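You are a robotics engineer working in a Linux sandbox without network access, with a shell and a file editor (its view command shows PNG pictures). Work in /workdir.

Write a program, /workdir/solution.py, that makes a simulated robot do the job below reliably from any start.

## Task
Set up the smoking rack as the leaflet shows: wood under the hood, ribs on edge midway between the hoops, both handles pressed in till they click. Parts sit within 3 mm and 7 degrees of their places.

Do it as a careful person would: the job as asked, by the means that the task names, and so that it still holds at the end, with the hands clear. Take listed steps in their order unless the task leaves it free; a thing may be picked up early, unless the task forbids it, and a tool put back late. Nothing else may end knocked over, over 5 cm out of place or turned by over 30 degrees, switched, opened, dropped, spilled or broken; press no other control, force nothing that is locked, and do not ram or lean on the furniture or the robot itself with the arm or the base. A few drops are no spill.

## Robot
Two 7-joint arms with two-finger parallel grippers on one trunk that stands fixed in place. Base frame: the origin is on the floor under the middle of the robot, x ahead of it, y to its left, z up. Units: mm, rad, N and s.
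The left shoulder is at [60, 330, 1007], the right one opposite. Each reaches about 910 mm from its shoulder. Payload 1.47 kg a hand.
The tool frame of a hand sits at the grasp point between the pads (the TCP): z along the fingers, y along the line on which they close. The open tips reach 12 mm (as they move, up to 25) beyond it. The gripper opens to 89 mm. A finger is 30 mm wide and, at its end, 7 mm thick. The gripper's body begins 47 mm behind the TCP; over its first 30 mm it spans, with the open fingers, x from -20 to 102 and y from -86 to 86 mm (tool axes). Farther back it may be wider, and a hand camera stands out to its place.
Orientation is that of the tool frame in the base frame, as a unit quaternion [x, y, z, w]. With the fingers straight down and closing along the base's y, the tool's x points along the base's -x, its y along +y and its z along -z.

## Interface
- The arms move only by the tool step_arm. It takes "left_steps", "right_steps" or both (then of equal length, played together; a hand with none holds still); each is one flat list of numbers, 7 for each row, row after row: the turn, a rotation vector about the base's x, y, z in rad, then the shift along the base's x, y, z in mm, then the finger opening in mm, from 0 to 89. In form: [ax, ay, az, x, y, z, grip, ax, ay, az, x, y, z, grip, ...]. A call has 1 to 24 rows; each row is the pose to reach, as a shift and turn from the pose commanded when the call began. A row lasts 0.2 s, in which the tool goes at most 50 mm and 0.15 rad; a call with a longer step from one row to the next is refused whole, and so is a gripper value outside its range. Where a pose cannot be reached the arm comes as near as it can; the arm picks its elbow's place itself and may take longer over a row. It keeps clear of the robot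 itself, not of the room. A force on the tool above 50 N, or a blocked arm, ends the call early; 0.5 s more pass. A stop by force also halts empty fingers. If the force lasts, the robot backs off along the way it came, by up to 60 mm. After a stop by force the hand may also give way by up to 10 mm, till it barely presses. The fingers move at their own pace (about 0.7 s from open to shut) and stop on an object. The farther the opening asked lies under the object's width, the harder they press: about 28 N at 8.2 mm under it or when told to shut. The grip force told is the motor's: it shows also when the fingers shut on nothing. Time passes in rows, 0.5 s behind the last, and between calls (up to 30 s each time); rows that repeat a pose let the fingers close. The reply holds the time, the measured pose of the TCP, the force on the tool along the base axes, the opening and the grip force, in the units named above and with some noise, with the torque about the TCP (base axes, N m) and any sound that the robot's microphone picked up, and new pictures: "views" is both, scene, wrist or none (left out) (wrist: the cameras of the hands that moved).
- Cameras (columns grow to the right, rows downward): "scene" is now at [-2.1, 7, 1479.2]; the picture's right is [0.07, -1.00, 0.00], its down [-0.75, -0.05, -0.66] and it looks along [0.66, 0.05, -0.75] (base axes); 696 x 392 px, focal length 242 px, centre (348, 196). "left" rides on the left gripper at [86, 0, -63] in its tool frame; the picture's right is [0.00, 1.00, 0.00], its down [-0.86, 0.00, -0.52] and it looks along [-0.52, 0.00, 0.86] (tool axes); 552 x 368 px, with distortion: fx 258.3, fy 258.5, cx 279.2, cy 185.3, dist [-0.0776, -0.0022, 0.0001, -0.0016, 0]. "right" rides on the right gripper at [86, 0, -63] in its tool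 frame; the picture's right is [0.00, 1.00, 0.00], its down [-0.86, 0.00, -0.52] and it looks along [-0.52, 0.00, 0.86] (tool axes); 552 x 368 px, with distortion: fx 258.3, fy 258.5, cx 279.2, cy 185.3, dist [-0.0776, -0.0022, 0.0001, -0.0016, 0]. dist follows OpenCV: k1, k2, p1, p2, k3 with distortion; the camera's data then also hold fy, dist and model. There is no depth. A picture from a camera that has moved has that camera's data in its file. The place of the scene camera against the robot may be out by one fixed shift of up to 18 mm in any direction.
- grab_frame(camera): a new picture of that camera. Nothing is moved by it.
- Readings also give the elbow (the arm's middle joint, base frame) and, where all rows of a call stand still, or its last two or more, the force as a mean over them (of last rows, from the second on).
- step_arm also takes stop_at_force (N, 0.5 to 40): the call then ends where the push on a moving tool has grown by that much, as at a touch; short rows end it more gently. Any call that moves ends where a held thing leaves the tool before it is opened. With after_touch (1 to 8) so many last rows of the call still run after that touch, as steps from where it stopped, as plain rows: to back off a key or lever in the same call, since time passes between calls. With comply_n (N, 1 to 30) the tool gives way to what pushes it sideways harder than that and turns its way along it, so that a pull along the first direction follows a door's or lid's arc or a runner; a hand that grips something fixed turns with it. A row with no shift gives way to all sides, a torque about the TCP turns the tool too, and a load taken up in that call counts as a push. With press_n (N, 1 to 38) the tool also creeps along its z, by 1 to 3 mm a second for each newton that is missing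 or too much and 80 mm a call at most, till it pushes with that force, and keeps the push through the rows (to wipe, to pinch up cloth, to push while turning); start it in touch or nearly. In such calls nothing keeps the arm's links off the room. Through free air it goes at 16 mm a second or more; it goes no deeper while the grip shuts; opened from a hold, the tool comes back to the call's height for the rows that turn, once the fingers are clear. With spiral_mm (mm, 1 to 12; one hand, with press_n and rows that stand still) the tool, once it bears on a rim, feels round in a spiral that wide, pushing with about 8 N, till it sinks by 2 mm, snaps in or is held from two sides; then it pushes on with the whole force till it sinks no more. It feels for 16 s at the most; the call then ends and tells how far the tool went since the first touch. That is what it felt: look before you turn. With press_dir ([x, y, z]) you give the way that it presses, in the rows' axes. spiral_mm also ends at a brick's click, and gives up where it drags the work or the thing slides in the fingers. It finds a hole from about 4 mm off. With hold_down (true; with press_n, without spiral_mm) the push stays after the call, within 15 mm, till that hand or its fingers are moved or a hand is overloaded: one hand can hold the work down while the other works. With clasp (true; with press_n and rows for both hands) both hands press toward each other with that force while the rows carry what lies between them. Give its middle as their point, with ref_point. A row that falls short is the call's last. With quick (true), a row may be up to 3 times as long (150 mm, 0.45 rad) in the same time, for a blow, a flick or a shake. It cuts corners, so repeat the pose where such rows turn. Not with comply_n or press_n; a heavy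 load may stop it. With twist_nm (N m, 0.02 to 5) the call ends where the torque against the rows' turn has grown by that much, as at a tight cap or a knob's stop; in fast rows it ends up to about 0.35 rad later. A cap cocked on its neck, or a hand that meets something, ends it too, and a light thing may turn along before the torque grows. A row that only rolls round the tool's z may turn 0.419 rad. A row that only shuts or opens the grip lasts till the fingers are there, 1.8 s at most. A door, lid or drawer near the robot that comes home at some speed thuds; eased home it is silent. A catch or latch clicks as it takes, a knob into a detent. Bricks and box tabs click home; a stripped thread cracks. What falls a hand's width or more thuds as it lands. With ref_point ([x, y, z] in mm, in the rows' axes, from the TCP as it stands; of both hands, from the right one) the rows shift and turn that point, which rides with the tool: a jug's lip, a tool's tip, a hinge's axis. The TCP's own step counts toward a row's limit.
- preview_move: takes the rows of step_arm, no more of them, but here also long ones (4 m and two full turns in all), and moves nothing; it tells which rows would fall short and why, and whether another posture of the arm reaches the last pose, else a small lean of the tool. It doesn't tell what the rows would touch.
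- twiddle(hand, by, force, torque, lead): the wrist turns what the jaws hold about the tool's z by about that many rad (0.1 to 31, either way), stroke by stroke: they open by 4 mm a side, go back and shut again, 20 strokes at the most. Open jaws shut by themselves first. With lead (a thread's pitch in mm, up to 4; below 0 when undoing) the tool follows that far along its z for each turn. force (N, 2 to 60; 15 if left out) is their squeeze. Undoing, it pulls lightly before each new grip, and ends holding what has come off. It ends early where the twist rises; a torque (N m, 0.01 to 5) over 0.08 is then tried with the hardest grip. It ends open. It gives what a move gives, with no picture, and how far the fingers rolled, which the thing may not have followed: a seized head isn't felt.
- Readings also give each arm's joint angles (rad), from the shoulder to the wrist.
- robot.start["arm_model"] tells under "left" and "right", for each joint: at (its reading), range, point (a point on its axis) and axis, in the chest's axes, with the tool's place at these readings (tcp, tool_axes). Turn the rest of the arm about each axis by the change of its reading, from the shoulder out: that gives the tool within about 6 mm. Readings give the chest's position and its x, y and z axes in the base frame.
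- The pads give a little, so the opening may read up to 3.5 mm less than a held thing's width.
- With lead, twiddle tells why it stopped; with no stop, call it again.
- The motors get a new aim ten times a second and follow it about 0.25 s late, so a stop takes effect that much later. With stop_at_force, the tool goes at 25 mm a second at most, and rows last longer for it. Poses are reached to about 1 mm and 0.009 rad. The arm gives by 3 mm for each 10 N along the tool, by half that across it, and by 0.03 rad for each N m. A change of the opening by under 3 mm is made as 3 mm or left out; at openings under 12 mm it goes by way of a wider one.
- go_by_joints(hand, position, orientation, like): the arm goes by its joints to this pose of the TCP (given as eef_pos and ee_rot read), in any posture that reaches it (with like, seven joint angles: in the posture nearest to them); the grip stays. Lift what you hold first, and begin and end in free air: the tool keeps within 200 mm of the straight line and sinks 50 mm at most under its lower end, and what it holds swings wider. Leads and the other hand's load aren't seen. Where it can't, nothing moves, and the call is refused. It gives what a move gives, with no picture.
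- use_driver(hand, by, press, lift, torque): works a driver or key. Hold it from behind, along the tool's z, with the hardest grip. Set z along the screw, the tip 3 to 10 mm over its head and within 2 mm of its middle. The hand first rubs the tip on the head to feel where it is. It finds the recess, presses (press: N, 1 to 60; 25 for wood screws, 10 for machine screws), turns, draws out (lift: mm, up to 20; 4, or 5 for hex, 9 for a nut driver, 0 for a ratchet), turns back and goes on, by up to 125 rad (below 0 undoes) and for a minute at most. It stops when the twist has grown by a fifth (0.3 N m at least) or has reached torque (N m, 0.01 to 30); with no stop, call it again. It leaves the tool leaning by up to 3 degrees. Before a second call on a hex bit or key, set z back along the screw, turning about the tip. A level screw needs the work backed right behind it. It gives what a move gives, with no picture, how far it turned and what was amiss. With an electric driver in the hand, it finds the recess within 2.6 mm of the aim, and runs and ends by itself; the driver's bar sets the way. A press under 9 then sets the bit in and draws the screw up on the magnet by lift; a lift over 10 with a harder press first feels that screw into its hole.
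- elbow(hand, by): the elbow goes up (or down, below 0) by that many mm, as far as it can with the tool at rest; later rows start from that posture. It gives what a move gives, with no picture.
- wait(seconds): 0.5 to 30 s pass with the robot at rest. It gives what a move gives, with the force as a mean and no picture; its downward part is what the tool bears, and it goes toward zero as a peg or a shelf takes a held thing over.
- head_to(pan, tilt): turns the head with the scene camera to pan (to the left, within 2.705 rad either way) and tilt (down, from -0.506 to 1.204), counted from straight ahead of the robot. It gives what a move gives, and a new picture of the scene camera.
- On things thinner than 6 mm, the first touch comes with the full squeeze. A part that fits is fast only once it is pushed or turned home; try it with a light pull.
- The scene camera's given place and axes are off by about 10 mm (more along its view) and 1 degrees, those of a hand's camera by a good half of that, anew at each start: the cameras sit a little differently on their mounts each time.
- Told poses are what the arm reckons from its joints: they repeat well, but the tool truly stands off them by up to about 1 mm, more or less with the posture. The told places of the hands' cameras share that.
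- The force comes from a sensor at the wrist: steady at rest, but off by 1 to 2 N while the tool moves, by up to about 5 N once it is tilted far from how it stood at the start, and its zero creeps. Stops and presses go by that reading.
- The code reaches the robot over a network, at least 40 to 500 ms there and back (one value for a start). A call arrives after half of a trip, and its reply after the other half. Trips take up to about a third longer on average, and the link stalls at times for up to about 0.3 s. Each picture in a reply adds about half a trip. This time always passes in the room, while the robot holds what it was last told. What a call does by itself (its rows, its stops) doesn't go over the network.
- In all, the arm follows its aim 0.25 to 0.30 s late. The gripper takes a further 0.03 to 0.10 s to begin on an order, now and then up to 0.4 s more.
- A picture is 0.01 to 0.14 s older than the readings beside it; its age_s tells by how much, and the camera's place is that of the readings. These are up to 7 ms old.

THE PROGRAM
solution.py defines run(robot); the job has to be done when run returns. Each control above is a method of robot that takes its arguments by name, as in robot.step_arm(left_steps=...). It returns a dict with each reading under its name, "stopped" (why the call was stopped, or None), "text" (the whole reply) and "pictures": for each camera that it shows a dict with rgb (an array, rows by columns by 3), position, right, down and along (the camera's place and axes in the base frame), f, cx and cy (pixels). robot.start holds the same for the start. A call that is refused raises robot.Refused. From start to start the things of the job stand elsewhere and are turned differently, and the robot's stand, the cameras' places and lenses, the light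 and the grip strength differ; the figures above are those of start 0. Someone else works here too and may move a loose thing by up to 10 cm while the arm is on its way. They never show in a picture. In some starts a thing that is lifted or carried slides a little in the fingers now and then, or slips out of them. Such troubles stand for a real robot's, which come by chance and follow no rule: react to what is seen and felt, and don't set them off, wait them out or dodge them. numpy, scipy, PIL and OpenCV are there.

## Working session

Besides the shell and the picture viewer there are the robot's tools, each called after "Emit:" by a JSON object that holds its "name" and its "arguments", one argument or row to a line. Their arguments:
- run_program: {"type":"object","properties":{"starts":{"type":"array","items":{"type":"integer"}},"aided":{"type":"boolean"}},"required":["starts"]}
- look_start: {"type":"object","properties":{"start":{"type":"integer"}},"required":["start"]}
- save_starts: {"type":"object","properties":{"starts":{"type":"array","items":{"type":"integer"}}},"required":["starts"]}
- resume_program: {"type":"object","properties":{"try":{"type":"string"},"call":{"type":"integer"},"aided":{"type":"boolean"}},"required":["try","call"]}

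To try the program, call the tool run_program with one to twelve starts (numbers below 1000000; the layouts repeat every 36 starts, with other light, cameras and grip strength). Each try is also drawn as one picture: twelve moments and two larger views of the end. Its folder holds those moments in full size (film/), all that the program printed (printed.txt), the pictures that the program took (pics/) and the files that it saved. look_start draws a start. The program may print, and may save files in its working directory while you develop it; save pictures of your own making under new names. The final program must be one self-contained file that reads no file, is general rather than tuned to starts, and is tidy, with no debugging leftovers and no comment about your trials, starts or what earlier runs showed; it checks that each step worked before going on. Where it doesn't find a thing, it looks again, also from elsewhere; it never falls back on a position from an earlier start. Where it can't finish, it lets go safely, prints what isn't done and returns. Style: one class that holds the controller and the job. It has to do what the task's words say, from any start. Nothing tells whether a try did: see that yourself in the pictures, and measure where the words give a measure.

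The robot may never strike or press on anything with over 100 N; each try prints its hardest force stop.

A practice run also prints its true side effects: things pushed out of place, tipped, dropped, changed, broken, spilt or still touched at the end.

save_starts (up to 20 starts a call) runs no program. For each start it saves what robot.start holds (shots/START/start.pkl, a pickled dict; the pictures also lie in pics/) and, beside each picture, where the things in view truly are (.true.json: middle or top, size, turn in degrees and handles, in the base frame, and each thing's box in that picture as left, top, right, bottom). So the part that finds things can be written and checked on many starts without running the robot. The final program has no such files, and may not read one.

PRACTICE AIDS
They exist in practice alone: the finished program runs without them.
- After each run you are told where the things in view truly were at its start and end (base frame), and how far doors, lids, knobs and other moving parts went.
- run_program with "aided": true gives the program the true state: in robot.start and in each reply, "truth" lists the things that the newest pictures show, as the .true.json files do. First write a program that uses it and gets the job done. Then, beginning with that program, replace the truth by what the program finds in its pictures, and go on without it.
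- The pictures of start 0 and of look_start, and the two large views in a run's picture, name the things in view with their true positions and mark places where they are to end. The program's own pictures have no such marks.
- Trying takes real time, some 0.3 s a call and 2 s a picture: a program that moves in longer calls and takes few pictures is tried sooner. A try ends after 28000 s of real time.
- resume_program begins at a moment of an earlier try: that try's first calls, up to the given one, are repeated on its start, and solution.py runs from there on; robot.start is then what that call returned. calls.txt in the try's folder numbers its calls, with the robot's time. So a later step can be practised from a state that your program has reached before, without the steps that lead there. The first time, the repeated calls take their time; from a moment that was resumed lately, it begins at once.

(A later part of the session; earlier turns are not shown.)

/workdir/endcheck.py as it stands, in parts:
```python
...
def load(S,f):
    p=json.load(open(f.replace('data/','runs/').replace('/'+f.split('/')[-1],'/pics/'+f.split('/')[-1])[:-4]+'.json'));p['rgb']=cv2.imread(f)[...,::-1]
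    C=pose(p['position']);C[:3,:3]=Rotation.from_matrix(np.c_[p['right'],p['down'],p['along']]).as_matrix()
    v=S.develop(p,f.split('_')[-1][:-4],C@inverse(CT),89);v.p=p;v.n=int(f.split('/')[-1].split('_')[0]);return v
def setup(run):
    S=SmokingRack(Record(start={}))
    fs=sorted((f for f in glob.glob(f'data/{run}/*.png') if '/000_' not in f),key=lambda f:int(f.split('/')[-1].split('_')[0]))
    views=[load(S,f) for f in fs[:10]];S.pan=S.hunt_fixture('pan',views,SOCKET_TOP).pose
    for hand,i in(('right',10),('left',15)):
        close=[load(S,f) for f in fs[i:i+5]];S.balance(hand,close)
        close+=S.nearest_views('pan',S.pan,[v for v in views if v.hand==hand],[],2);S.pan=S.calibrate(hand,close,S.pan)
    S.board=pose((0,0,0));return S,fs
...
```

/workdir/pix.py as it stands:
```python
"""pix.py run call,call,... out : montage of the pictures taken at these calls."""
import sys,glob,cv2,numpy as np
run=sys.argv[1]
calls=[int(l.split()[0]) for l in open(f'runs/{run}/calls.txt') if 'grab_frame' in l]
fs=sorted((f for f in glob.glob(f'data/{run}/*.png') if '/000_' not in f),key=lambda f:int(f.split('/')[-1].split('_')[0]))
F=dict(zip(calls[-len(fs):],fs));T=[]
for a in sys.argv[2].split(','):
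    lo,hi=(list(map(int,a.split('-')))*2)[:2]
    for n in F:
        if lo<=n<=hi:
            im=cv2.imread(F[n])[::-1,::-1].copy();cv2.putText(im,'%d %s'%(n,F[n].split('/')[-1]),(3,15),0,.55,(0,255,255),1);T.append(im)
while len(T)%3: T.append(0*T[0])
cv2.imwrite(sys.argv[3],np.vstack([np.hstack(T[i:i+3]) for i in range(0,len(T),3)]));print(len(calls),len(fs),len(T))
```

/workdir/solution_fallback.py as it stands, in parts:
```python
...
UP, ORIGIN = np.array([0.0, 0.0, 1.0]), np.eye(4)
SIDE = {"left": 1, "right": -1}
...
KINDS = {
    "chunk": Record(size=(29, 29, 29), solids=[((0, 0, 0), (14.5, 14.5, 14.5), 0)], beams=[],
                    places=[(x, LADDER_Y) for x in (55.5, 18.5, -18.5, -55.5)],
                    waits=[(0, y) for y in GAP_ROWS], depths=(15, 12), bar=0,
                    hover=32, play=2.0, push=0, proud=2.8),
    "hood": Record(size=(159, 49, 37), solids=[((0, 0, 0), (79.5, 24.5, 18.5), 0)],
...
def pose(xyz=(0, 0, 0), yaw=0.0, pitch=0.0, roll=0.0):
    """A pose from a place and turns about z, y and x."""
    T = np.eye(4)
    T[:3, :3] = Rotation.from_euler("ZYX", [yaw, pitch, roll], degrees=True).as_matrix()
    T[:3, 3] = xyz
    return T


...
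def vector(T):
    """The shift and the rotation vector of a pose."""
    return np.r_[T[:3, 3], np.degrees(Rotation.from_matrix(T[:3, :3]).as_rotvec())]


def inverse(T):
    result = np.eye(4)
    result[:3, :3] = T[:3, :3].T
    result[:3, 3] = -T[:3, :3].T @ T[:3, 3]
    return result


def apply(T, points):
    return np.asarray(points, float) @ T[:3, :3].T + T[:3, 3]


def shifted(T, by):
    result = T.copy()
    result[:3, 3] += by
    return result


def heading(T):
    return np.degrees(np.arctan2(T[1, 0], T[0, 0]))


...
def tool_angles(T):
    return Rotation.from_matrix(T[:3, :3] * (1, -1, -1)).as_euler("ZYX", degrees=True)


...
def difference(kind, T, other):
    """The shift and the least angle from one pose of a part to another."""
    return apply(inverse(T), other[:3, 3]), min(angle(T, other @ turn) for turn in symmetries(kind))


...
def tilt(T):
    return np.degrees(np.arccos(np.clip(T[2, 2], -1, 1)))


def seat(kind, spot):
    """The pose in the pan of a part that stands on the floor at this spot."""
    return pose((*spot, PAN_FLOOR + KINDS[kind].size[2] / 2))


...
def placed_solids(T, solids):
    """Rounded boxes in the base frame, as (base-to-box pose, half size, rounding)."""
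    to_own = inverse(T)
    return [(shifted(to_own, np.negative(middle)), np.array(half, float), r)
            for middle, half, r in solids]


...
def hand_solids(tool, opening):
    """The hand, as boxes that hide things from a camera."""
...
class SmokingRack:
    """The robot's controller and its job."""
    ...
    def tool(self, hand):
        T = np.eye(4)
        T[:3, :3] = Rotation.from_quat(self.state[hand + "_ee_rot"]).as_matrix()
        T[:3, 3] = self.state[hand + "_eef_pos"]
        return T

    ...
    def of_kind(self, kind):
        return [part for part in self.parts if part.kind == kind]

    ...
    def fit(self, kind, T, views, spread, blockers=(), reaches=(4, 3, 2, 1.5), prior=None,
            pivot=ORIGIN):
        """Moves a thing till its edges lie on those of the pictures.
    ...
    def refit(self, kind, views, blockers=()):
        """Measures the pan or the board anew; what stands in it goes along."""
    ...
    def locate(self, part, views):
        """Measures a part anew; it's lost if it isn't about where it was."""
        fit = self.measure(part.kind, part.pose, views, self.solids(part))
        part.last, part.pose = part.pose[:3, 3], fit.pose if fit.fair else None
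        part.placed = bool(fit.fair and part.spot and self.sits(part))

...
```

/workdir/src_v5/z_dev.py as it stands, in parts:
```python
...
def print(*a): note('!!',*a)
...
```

View /workdir/m1.png

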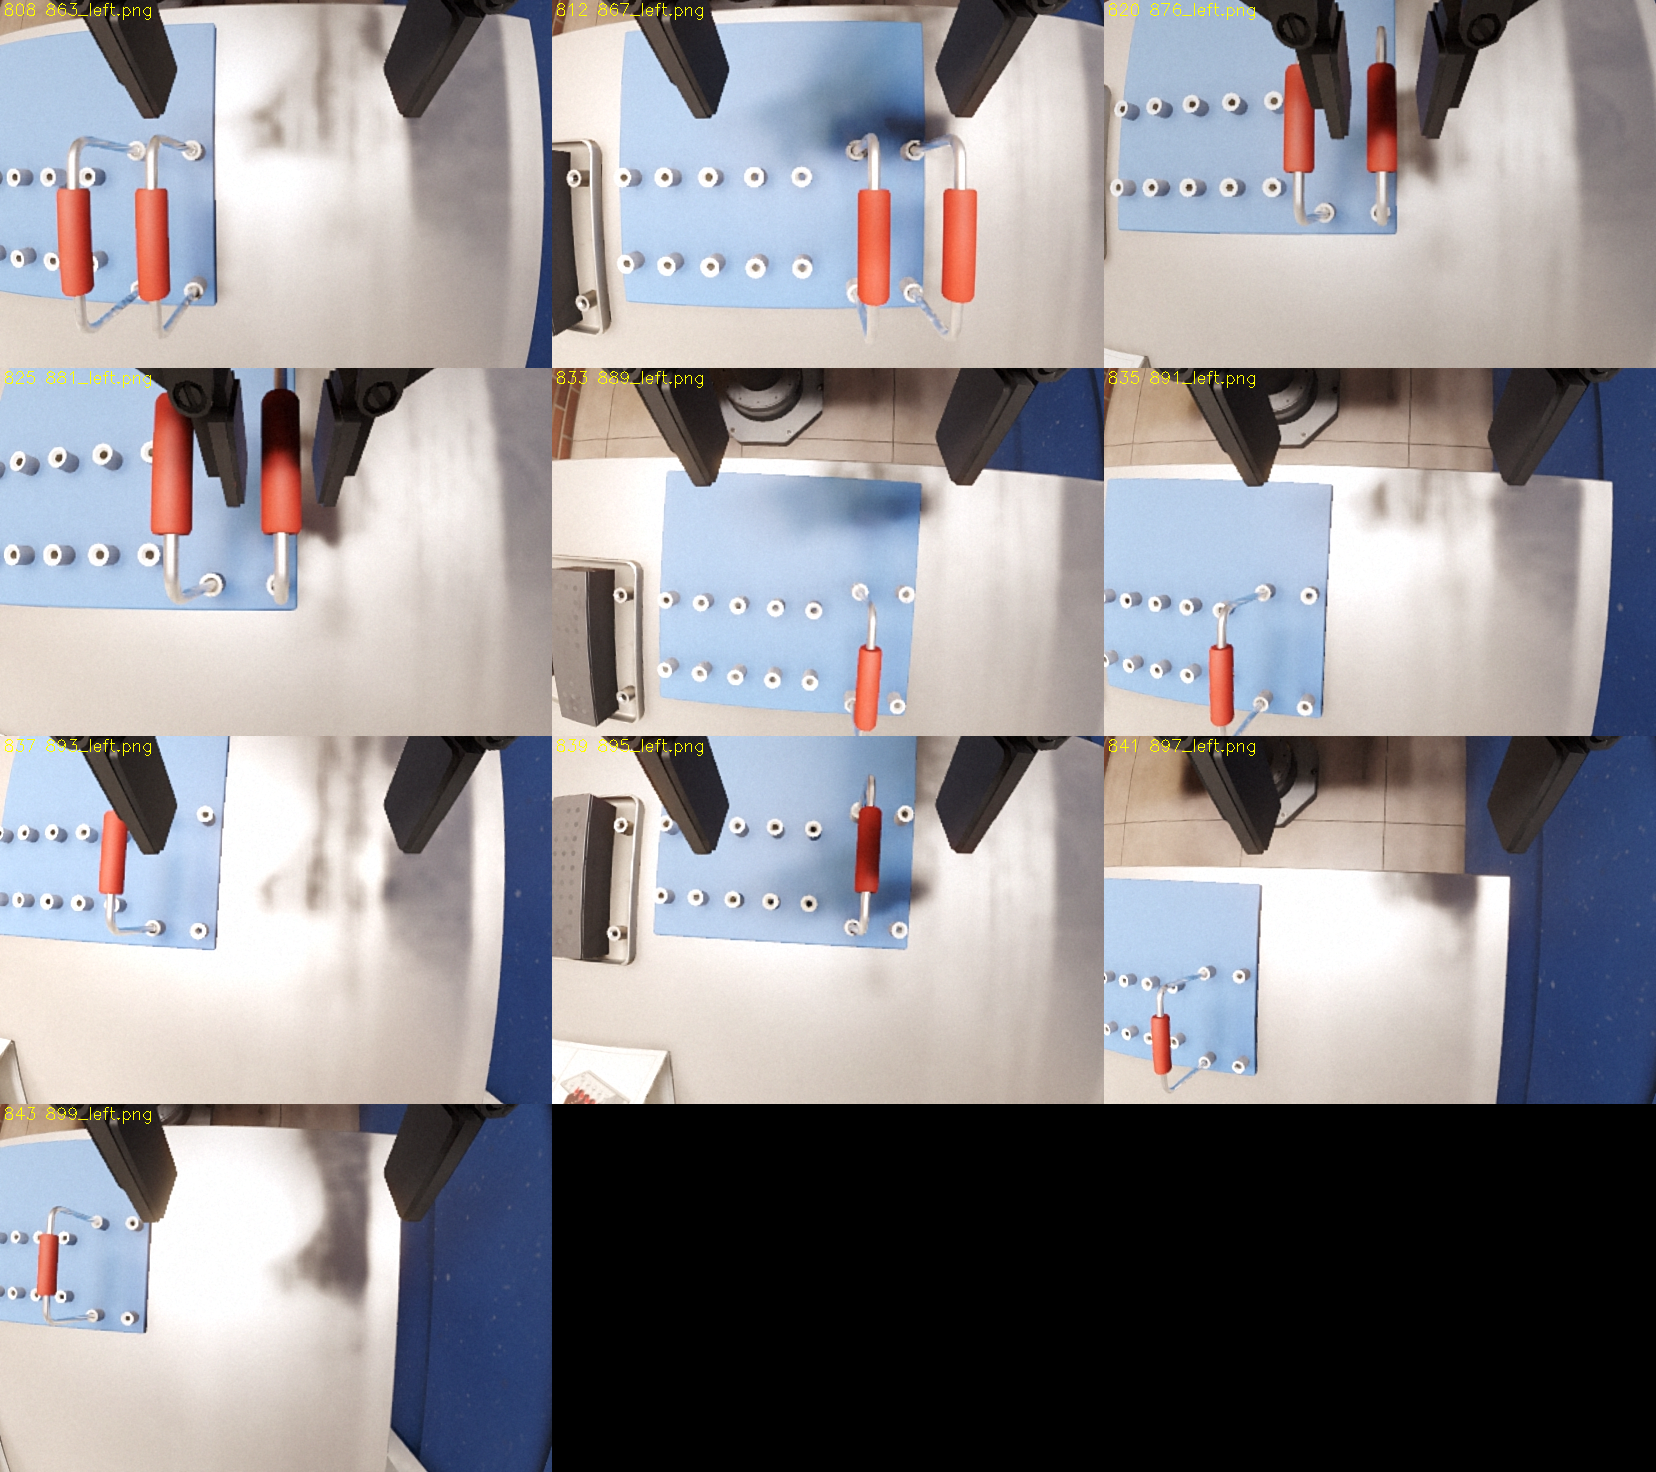

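View /workdir/m2.png

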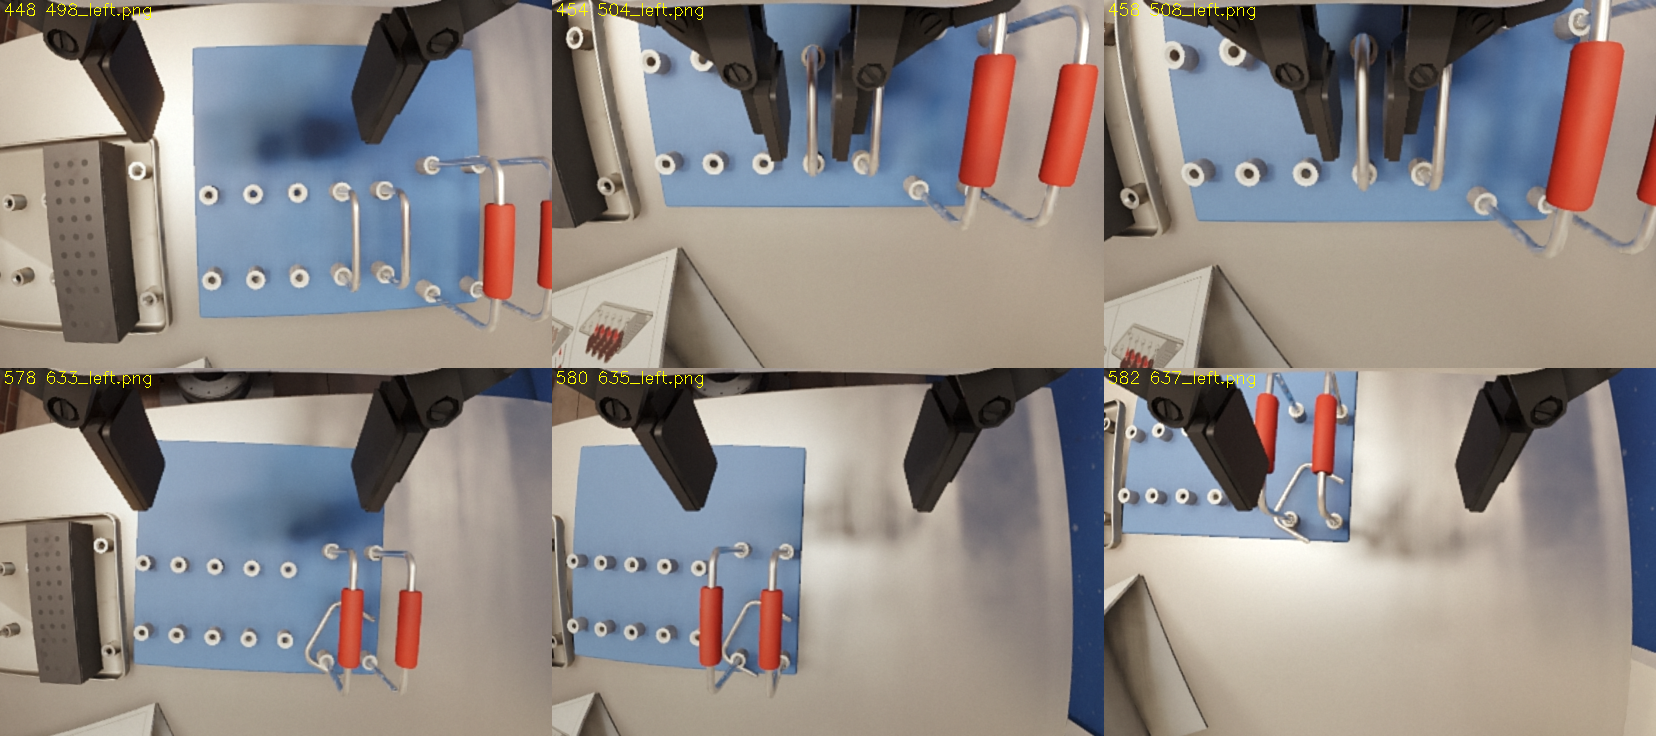

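```bash
cd /workdir && python3 pix.py 037_start138 467-471,527-546 m2.png; cat > solution.py <<'E'
def run(robot):
    s = robot.start
    print(s["stopped"], "|", s.get("heard"), "|", s["left_opening"], s["right_opening"], s["left_ft_force"], s["left_eef_pos"], s["left_ee_rot"])
E
```

```text
175 175 9
```

Emit:
{"name": "resume_program", "arguments": {
  "try": "037_start135",
  "call": 828
}}

```text
start 135: the program ran to its end; ended at 1361 s after 0 calls; force stops 0; side effects: smoke handle1 on the floor; picture: runs/038_start135/film.png
truly, at the start (base frame, mm): smoking pan middle [722.0, -127.0, 749.0], turned -93.0 degrees; hickory chunk middle [533.0, -415.0, 760.0], turned -59.0 degrees; hickory chunk middle [558.0, -235.0, 754.0], turned 106.0 degrees; hickory chunk middle [655.0, -587.0, 760.0], turned -153.0 degrees; hickory chunk middle [758.0, -593.0, 759.0], turned -170.0 degrees; smoke hood middle [595.0, 184.0, 768.0], turned -3.0 degrees; wire hoop middle [709.0, 73.0, 775.0], turned -93.0 degrees; wire hoop middle [712.0, 109.0, 775.0], turned -93.0 degrees; wire hoop middle [714.0, 145.0, 775.0], turned -93.0 degrees; wire hoop middle [716.0, 181.0, 775.0], turned -93.0 degrees; wire hoop middle [718.0, 217.0, 775.0], turned -93.0 degrees; rib portion middle [713.0, -348.0, 779.0], turned -90.0 degrees; rib portion middle [710.0, -410.0, 779.0], turned -92.0 degrees; rib portion middle [708.0, -471.0, 779.0], turned -94.0 degrees; rib portion middle [705.0, -533.0, 779.0], turned -96.0 degrees; carrying handle middle [720.0, 258.0, 794.0], turned -93.0 degrees
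truly, at the end (base frame, mm): smoking pan middle [717.0, -127.0, 749.0], turned -93.0 degrees; smoke hood middle [723.0, -24.0, 763.0], turned -93.0 degrees; wire hoop middle [713.0, -197.0, 770.0], turned -93.0 degrees; wire hoop middle [710.0, -240.0, 770.0], turned -93.0 degrees; wire hoop middle [716.0, -153.0, 770.0], turned -93.0 degrees; wire hoop middle [718.0, -109.0, 770.0], turned -94.0 degrees; wire hoop middle [720.0, -65.0, 770.0], turned -93.0 degrees; rib portion middle [719.0, -87.0, 774.0], turned -94.0 degrees; rib portion middle [716.0, -130.0, 774.0], turned -93.0 degrees; rib portion middle [715.0, -174.0, 774.0], turned -93.0 degrees; rib portion middle [711.0, -220.0, 774.0], turned -93.0 degrees; carrying handle middle [720.0, 258.0, 794.0], turned -93.0 degrees; carrying handle middle [536.0, 318.0, 799.0], turned -94.0 degrees; hoop board middle [670.0, 189.0, 752.0], turned -93.0 degrees; rib board middle [669.0, -439.0, 745.0], turned -92.0 degrees
None | None | 7.1 88.8 [0.3, 0.3, 0.6] [714.8, 302.9, 966.1] [0.969, -0.027, 0.247, 0.008]
```

```bash
cd /workdir && cp solution_final.py solution.py
```

```text
(no output)
```

View /workdir/m2.png

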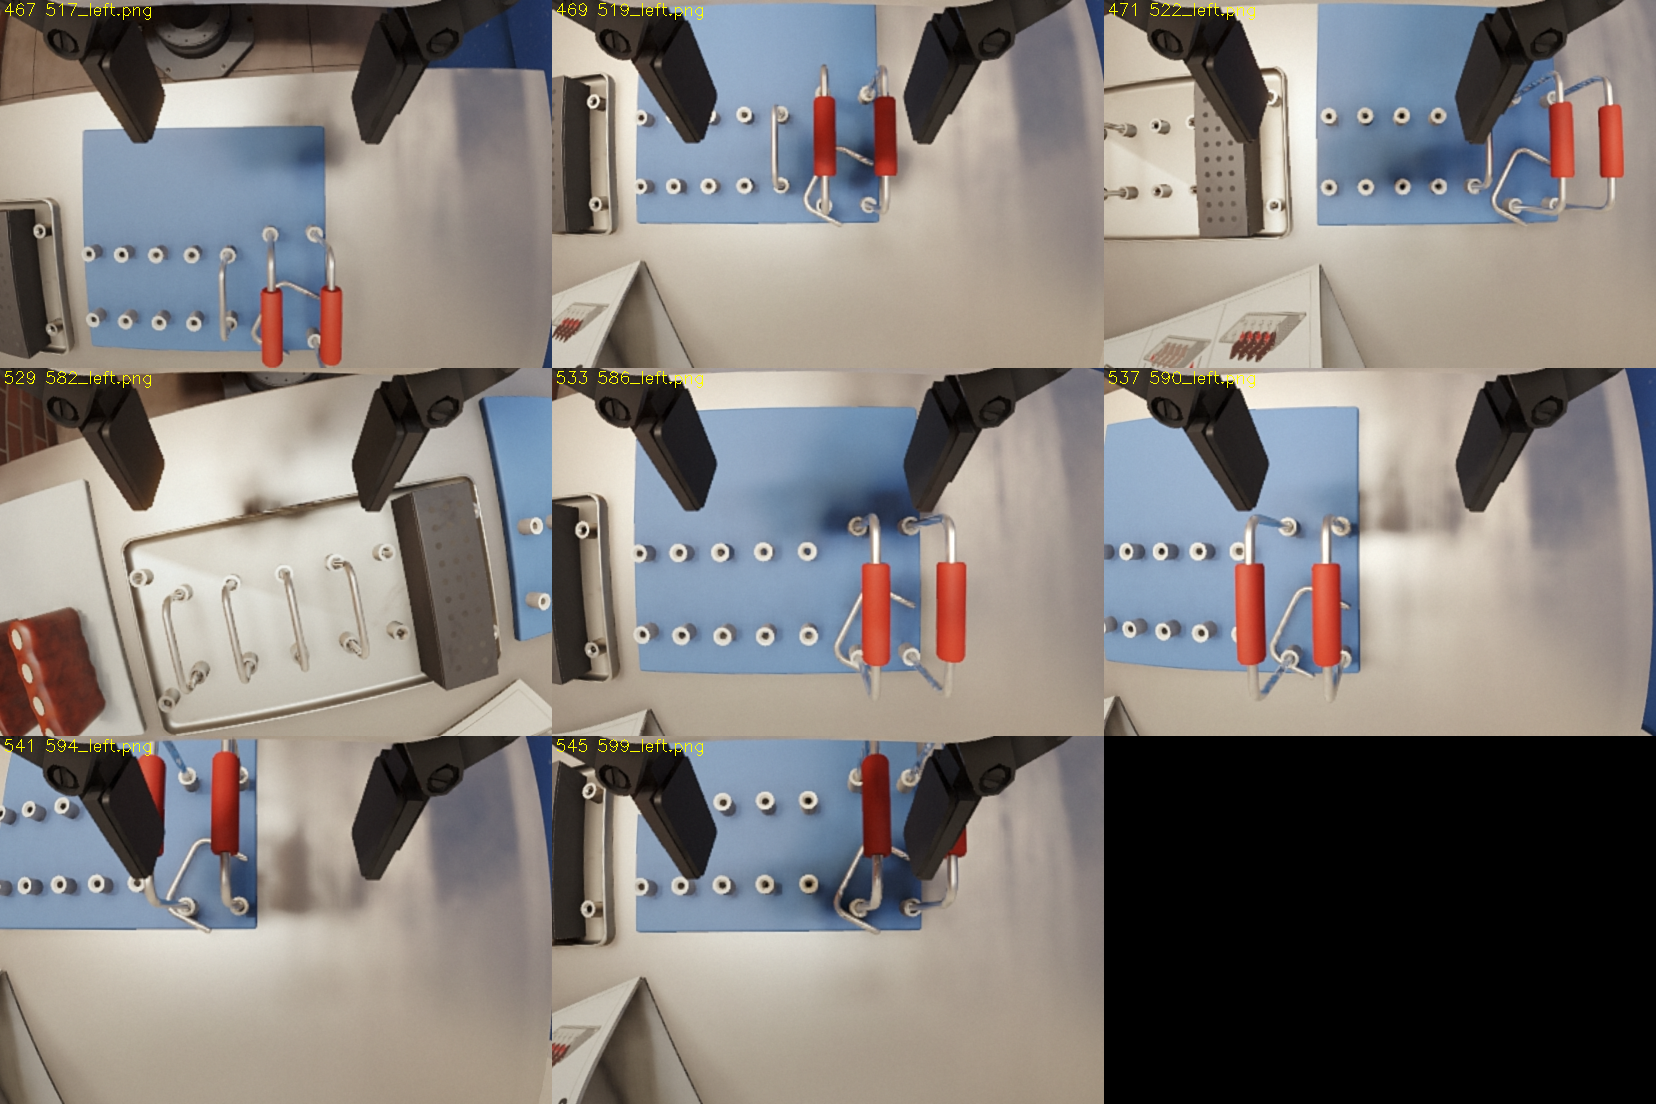

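```bash
cd /workdir && cat > exp_sq.py <<'E'
GRIP = 13.0
def run(robot):
    def rows(zs):
        r = robot.step_arm(left_steps=[float(v) for z in zs for v in (0, 0, 0, 0, 0, z, GRIP)])
        print(round(r["t"], 1), r["stopped"], r.get("heard"), r["left_opening"], r["left_gripper_force"], r["left_ft_force"], r["left_eef_pos"])
        return r
    rows([0] * 4)
    rows([5, 10, 15, 20, 25, 25, 25])
    rows([40, 80, 120])
    rows([0] * 10)
    r = robot.grab_frame(camera="scene")
    print([(t["centre"], t["tilt"]) for t in r["truth"] if "handle" in t["name"]])
E
cp exp_sq.py solution.py
```

```text
(no output)
```

Emit:
{"name": "resume_program", "arguments": {
  "try": "037_start135",
  "call": 825,
  "aided": true
}}

```text
start 135: the program ran to its end; ended at 1365 s after 5 calls; force stops 0; side effects: smoke handle1 on the floor; picture: runs/039_start135/film.png
truly, at the start (base frame, mm): smoking pan middle [722.0, -127.0, 749.0], turned -93.0 degrees; hickory chunk middle [533.0, -415.0, 760.0], turned -59.0 degrees; hickory chunk middle [558.0, -235.0, 754.0], turned 106.0 degrees; hickory chunk middle [655.0, -587.0, 760.0], turned -153.0 degrees; hickory chunk middle [758.0, -593.0, 759.0], turned -170.0 degrees; smoke hood middle [595.0, 184.0, 768.0], turned -3.0 degrees; wire hoop middle [709.0, 73.0, 775.0], turned -93.0 degrees; wire hoop middle [712.0, 109.0, 775.0], turned -93.0 degrees; wire hoop middle [714.0, 145.0, 775.0], turned -93.0 degrees; wire hoop middle [716.0, 181.0, 775.0], turned -93.0 degrees; wire hoop middle [718.0, 217.0, 775.0], turned -93.0 degrees; rib portion middle [713.0, -348.0, 779.0], turned -90.0 degrees; rib portion middle [710.0, -410.0, 779.0], turned -92.0 degrees; rib portion middle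 [708.0, -471.0, 779.0], turned -94.0 degrees; rib portion middle [705.0, -533.0, 779.0], turned -96.0 degrees; carrying handle middle [720.0, 258.0, 794.0], turned -93.0 degrees
truly, at the end (base frame, mm): smoking pan middle [717.0, -127.0, 749.0], turned -93.0 degrees; smoke hood middle [723.0, -24.0, 763.0], turned -93.0 degrees; wire hoop middle [713.0, -197.0, 770.0], turned -93.0 degrees; wire hoop middle [710.0, -240.0, 770.0], turned -93.0 degrees; wire hoop middle [716.0, -153.0, 770.0], turned -93.0 degrees; wire hoop middle [718.0, -109.0, 770.0], turned -94.0 degrees; wire hoop middle [720.0, -65.0, 770.0], turned -93.0 degrees; rib portion middle [719.0, -87.0, 774.0], turned -94.0 degrees; rib portion middle [716.0, -130.0, 774.0], turned -93.0 degrees; rib portion middle [715.0, -174.0, 774.0], turned -93.0 degrees; rib portion middle [711.0, -220.0, 774.0], turned -93.0 degrees; carrying handle middle [720.0, 258.0, 794.0], turned -93.0 degrees; carrying handle middle [190.0, 561.0, 6.0], turned -46.0 degrees; rib board middle [669.0, -439.0, 745.0], turned -92.0 degrees; hoop board middle [670.0, 189.0, 752.0], turned -93.0 degrees
1357.9 None None 16.1 16.5 [0.1, 0.1, 0.4] [714.9, 303.0, 840.8]
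1360.1 None None 16.1 16.3 [0.2, 0.0, -0.4] [715.1, 302.7, 865.8]
1361.6 stopped in row 3 (left hand): the held thing left the tool; the commanded pose is now the measured one None 11.5 0.0 [0.5, 0.2, 0.7] [715.2, 302.7, 986.7]
1364.3 None thud 11.5 0.0 [0.4, 0.1, 0.2] [715.3, 302.6, 986.7]
[([720.0, 258.0, 794.0], 0)]
```

```bash
cd /workdir && sed 's/^GRIP = .*/GRIP = 6.0/' exp_sq.py > solution.py
```

```text
(no output)
```

Emit:
{"name": "resume_program", "arguments": {
  "try": "037_start135",
  "call": 825,
  "aided": true
}}

```text
start 135: the program ran to its end; ended at 1364 s after 5 calls; force stops 0; side effects: smoke handle1 is still touched; picture: runs/040_start135/film.png
truly, at the start (base frame, mm): smoking pan middle [722.0, -127.0, 749.0], turned -93.0 degrees; hickory chunk middle [533.0, -415.0, 760.0], turned -59.0 degrees; hickory chunk middle [558.0, -235.0, 754.0], turned 106.0 degrees; hickory chunk middle [655.0, -587.0, 760.0], turned -153.0 degrees; hickory chunk middle [758.0, -593.0, 759.0], turned -170.0 degrees; smoke hood middle [595.0, 184.0, 768.0], turned -3.0 degrees; wire hoop middle [709.0, 73.0, 775.0], turned -93.0 degrees; wire hoop middle [712.0, 109.0, 775.0], turned -93.0 degrees; wire hoop middle [714.0, 145.0, 775.0], turned -93.0 degrees; wire hoop middle [716.0, 181.0, 775.0], turned -93.0 degrees; wire hoop middle [718.0, 217.0, 775.0], turned -93.0 degrees; rib portion middle [713.0, -348.0, 779.0], turned -90.0 degrees; rib portion middle [710.0, -410.0, 779.0], turned -92.0 degrees; rib portion middle [708.0, -471.0, 779.0], turned -94.0 degrees; rib portion middle [705.0, -533.0, 779.0], turned -96.0 degrees; carrying handle middle [720.0, 258.0, 794.0], turned -93.0 degrees
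truly, at the end (base frame, mm): smoking pan middle [717.0, -127.0, 749.0], turned -93.0 degrees; smoke hood middle [723.0, -24.0, 763.0], turned -93.0 degrees; wire hoop middle [713.0, -197.0, 770.0], turned -93.0 degrees; wire hoop middle [710.0, -240.0, 770.0], turned -93.0 degrees; wire hoop middle [716.0, -153.0, 770.0], turned -93.0 degrees; wire hoop middle [718.0, -109.0, 770.0], turned -94.0 degrees; wire hoop middle [720.0, -65.0, 770.0], turned -93.0 degrees; rib portion middle [719.0, -87.0, 774.0], turned -94.0 degrees; rib portion middle [716.0, -130.0, 774.0], turned -93.0 degrees; rib portion middle [715.0, -174.0, 774.0], turned -93.0 degrees; rib portion middle [711.0, -220.0, 774.0], turned -93.0 degrees; carrying handle middle [720.0, 258.0, 794.0], turned -93.0 degrees; carrying handle middle [723.0, 302.0, 939.0], turned -93.0 degrees; rib board middle [669.0, -439.0, 745.0], turned -92.0 degrees; hoop board middle [670.0, 189.0, 752.0], turned -93.0 degrees
1357.8 None None 16.1 25.7 [0.1, -0.2, 0.6] [714.8, 302.9, 840.9]
1359.9 None None 16.1 25.4 [0.1, -0.1, -0.5] [715.1, 302.7, 865.3]
1361.2 None None 16.1 25.1 [0.6, 0.3, -0.4] [714.4, 302.8, 985.3]
1364.0 None None 16.1 25.2 [0.3, 0.1, -0.5] [714.7, 302.6, 985.9]
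[([720.0, 258.0, 794.0], 0), ([723.0, 302.0, 939.0], 0)]
```

```bash
cd /workdir && cp solution_final.py solution.py
```

```text
(no output)
```

```bash
cd /workdir && (timeout 570 python3 endcheck.py '037_start14[63245]' > /tmp/e1.txt 2>&1 &); (timeout 300 python3 endcheck.py '037_start13[679]'; timeout 250 python3 endcheck.py '037_start14[01]') > /tmp/e2.txt 2>&1; sleep 15; cat /tmp/e1.txt /tmp/e2.txt; python3 pix.py 037_start146 551-615 m1.png
```

```text
data/037_start142
  pan [703.9   9.8] ho103 [ 0.1  0.7 -0.5] 0.3 | ri40 [-0.2 -0.7  0.2] 0.3 | ri-4 [ 0.5  0.4 -0.3] 0.4 | ri-92 [ 0.6 -0.6 -0.5] 0.4 | ri-48 [ 0.2 -0.3 -0.2] 0.2 | ha-146 [-0.  -0.2 -0.5] 0.2 | ha146 [-0.4 -0.2 -0.3] 0.5
data/037_start143
  pan [ 694.7 -138.7] ho103 [ 0.7  1.8 -0.5] 0.2 | ri-4 [-0.8 -0.2  0.2] 0.4 | ri40 [-0.7 -0.4  0.2] 0.5 | ri-92 [ 0.5 -0.5  0.4] 0.2 | ri-48 [ 0.6 -0.7  0.5] 0.3 | ha-146 [0.1 0.  0.3] 0.1 | ha146 [-0.1 -0.1  0. ] 0.8
data/037_start144
  pan [681.1 145. ] ho103 [ 0.1  0.2 -1.3] 0.1 | ri-48 [ 0.6 -1.1 -0.6] 0.4 | ri-4 [ 0.2  0.3 -0.1] 0.4 | ri40 [-0.1 -1.2 -0. ] 0.2 | ri-92 [-0.4 -1.  -0.7] 0.6 | ha146 [-0.1  0.1 -0.5] 0.6 | ha-146 [ 0.1  0.2 -0.3] 0.2
data/037_start145
  pan [698.6  -4.2] ho103 [ 0.   0.3 -0.9] 0.1 | ri-4 [ 0.1 -1.  -0.2] 0.2 | ri-92 [ 0.4 -0.3 -0. ] 0.3 | ri40 [-1.2 -0.2  0.8] 0.2 | ri-48 [ 0.8 -0.1  0.3] 0.1 | ha146 [-0.3 -0.1  0.1] 0.8 | ha-146 [ 0.   0.2 -0.1] 0.3
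data/037_start146
  pan [ 694.7 -106.3] ho103 [0.1 0.3 0.1] 0.5 | ri-4 [0.2 0.3 0.3] 0.6 | ri-48 [-1.7  0.9  0.1] 0.4 | ri-92 [ 0.2 -0.8  0.1] 0.6 | ri40 [-1.6  0.5  0.9] 0.4 | ha-146 [ 0.4 -0.1 -0. ] 0.5 | ha146 [-0.1 -0.1  0.5] 0.7
data/037_start136
  pan [676.5  37.6] ho103 [-0.2  0.3 -0.8] 0.2 | ri-92 [ 0.5 -0.6 -0.1] 0.1 | ri-48 [-0.2  0.2 -0.4] 0.2 | ri40 [-0.1 -0.1  0.3] 0.3 | ri-4 [-0.3  0.2  0.3] 0.2 | ha146 [-0.2 -0.  -0.3] 0.7 | ha-146 [-0.   0.1 -0.1] 0.2
data/037_start137
  pan [701.5  16.2] ho103 [ 0.3  0.4 -0.4] 0.4 | ri40 [ 0.2 -0.9 -0.2] 0.3 | ri-48 [-0.1 -0.   0. ] 0.1 | ri-92 [ 0.4 -0.8 -0.1] 0.2 | ri-4 [-0.4  0.2  0.2] 0.2 | ha-146 [-0.1  0.2  0.2] 0.3 | ha146 [ 0.1 -0.3 -0.2] 0.2
data/037_start139
  pan [662.  -88.1] ho103 [-0.2  0.7 -0.3] 0.3 | ri-92 [ 0.2  0.2 -0.3] 0.4 | ri-4 [-0.1 -0.1 -0. ] 0.1 | ri40 [-0.3  0.6  0.1] 0.2 | ri-48 [ 0.  -0.2  0.2] 0.3 | ha146 [-0.1 -0.1 -0.1] 0.4 | ha-146 [ 0.1  0.1 -0.2] 0.2
data/037_start140
  pan [698.7  21.9] ho103 [ 0.9 -0.  -0.7] 0.1 | ri-4 [ 0.1 -0.2 -0.1] 0.4 | ri-48 [-0.4 -0.9 -0.1] 0.6 | ri40 [ 0.6 -0.1  0. ] 0.2 | ri-92 [-0.3 -0.7 -0.1] 0.1 | ha-146 [ 0.  -0.2  0.1] 0.6 | ha146 [-0.2  0.1 -0.5] 0.7
data/037_start141
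  pan [706.5 -73.1] ho103 [ 0.8  0.3 -0.7] 0.2 | ri-48 [-0.4  0.9  0.4] 0.1 | ri-4 [-0.2  0.   0.3] 0.1 | ri40 [ 0.2 -0.2  0.2] 0.5 | ri-92 [ 0.4 -0.1 -0.1] 0.1 | ha146 [-0.1 -0.1  0. ] 0.6 | ha-146 [ 0.1 -0.3  0. ] 0.5
203 203 12
```

View /workdir/m1.png

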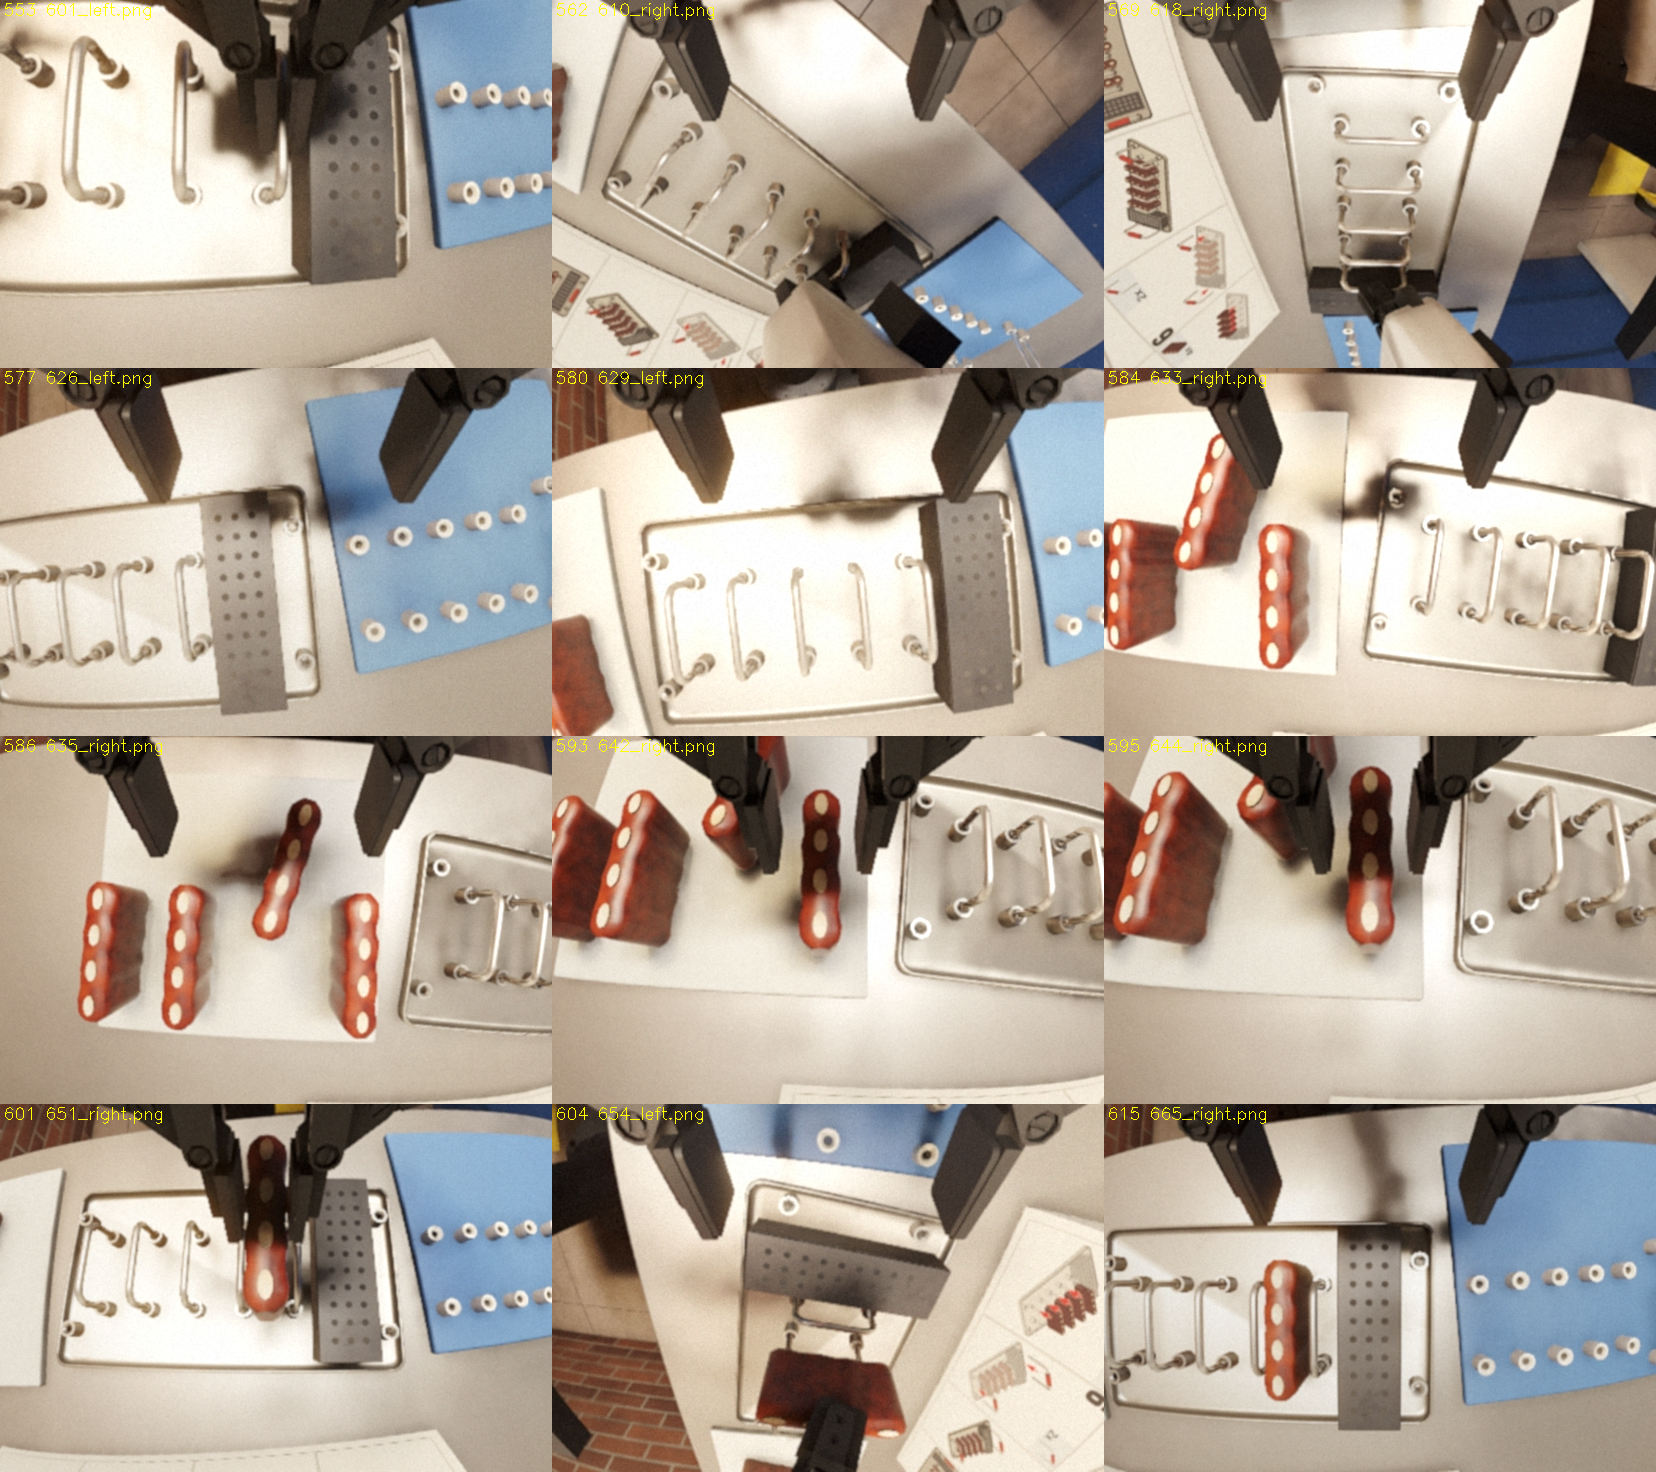

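```bash
cd /workdir && cat > t40.py <<'E'
from endcheck import *
run='037_start146'
S,fs=setup(run);print({h:vector(S.mount[h]) for h in SIDE})
calls=[int(l.split()[0]) for l in open(f'runs/{run}/calls.txt') if 'grab_frame' in l]
F=dict(zip(calls,fs));V=lambda *n:[load(S,F[i]) for i in n]
print([(c,F[c].split('_')[-1][0]) for c in calls if 570<c<800])
for kind in('hood','hoop'):
    for q,spot in zip(S.of_kind(kind),KINDS[kind].places): q.spot=spot;q.pose=S.pan@seat(kind,spot)
for i in range(3): S.refit('pan',V(577,580))
print('pan',S.pan[:3,3],heading(S.pan))
pickle.dump(S.__dict__|{'robot':None},open('/tmp/s146.pk','wb'))
E
python3 t40.py
```

```text
{'left': array([ 2. ,  4.1,  0.8, -0.4,  0.5, -0.1]), 'right': array([ -3.7,  -4.8, -14.8,   0.2,  -0. ,   0. ])}
[(577, 'l'), (580, 'l'), (584, 'r'), (586, 'r'), (593, 'r'), (595, 'r'), (601, 'r'), (604, 'l'), (615, 'r'), (617, 'r'), (620, 'r'), (622, 'r'), (624, 'r'), (626, 'r'), (633, 'r'), (638, 'r'), (644, 'r'), (647, 'l'), (658, 'r'), (660, 'r'), (664, 'r'), (666, 'r'), (672, 'r'), (676, 'r'), (688, 'r'), (690, 'r'), (692, 'r'), (694, 'r'), (701, 'r'), (706, 'r'), (712, 'r'), (715, 'l'), (726, 'r'), (728, 'r'), (731, 'r'), (733, 'r'), (735, 'r'), (737, 'r'), (741, 'r'), (743, 'r'), (749, 'r'), (752, 'l'), (763, 'r'), (765, 'r'), (768, 'r'), (770, 'r'), (774, 'r'), (776, 'r'), (788, 'r'), (790, 'r'), (794, 'l'), (798, 'l')]
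pan [ 694.5 -106.3  740.5] -11.809593898661163
```

```bash
cd /workdir && cat > t41.py <<'E'
from endcheck import *
run='037_start146'
S=SmokingRack(Record(start={}));S.__dict__.update(pickle.load(open('/tmp/s146.pk','rb')))
fs=sorted((f for f in glob.glob(f'data/{run}/*.png') if '/000_' not in f),key=lambda f:int(f.split('/')[-1].split('_')[0]))
calls=[int(l.split()[0]) for l in open(f'runs/{run}/calls.txt') if 'grab_frame' in l]
F=dict(zip(calls,fs));V=lambda *n:[load(S,F[i]) for i in n]
R=S.of_kind('rib')
def at(i,*n):
    q=R[i];q.spot=KINDS['rib'].places[i];q.pose=S.pan@seat('rib',q.spot);vs=V(*n);S.refit('pan',vs);S.locate(q,vs)
    print(n,'rib',i,'pan',S.pan[:3,3],'%.1f'%heading(S.pan),'rib',q.pose[:3,3],'off',difference('rib',S.pan@seat('rib',q.spot),q.pose)[0],'tilt %.1f'%tilt(q.pose))
def hover(i,n):
    v=V(n)[0];v.fingers=hand_solids(v.tool,24);T=shifted(S.pan@seat('rib',KINDS['rib'].places[i]),65*UP)
    S.refit('pan',[v],placed_solids(T,KINDS['rib'].solids));f=S.fit('rib',T,[v],(5,5,.3,1,1,2))
    print(n,'hover pan',S.pan[:3,3],'rib',f.pose[:3,3],apply(inverse(S.pan@seat('rib',KINDS['rib'].places[i])),f.pose[:3,3]),'tool',v.tool[:3,3],tool_angles(v.tool))
hover(0,601);at(0,615,617);at(0,620,622)
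hover(1,644);at(1,658,660);at(1,664,666);at(1,688,690)
hover(2,712);at(2,726,728);at(2,731,733)
hover(3,749);at(3,763,765);at(3,768,770);at(3,788,790)
E
python3 t41.py
```

```text
601 hover pan [ 692.8 -105.4  740.1] rib [702.7 -66.1 838.7] [ 1.4 -1.  65.2] tool [696.3 -65.  883. ] [-11.7 -18.3  -0.7]
(615, 617) rib 0 pan [ 693.  -106.1  739.7] -12.2 rib [699.8 -65.8 774.1] off [-1.9  0.3  1. ] tilt 0.0
(620, 622) rib 0 pan [ 692.8 -106.1  739.7] -12.2 rib [699.9 -65.8 774.3] off [-1.6  0.4  1.2] tilt 0.0
644 hover pan [ 693.  -105.1  739.9] rib [ 693.5 -107.7  838.6] [ 1.   0.3 64.7] tool [ 687.4 -106.3  883.3] [-12.  -18.1  -0.8]
(658, 660) rib 1 pan [ 693.2 -105.9  739.8] -12.2 rib [ 689.9 -108.3  774.3] off [-2.7  0.5  0.5] tilt 0.0
(664, 666) rib 1 pan [ 693.1 -106.1  739.8] -12.2 rib [ 689.8 -108.2  774.7] off [-2.7  0.7  0.8] tilt 0.0
(688, 690) rib 1 pan [ 693.1 -106.2  740. ] -12.2 rib [ 692.5 -109.6  774.3] off [0.1 0.2 0.3] tilt 0.0
712 hover pan [ 692.9 -105.2  740.3] rib [ 683.  -152.9  839.5] [ 0.3 -1.9 64.6] tool [ 677.6 -152.1  883.7] [-12.  -18.3  -0.8]
(726, 728) rib 2 pan [ 693.3 -106.3  739.9] -12.3 rib [ 681.5 -151.5  774.7] off [-1.9  0.9  0.2] tilt 0.0
(731, 733) rib 2 pan [ 693.3 -106.2  739.7] -12.2 rib [ 681.7 -151.4  774.1] off [-1.8  1.  -0.2] tilt 0.0
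749 hover pan [ 693.2 -105.7  740. ] rib [ 672.9 -195.3  839.7] [-0.9 -1.  64.6] tool [ 668.2 -194.4  884.3] [-12.3 -18.1  -0.3]
(763, 765) rib 3 pan [ 693.1 -106.5  739.9] -12.2 rib [ 672.3 -194.2  774.3] off [-1.9  1.5 -0.7] tilt 0.0
(768, 770) rib 3 pan [ 693.3 -106.5  739.6] -12.2 rib [ 672.3 -194.1  774.5] off [-2.   1.6 -0.1] tilt 0.0
(788, 790) rib 3 pan [ 693.1 -106.7  739.6] -12.2 rib [ 673.8 -197.1  774.5] off [ 0.2 -0.8 -0.1] tilt 0.0
```

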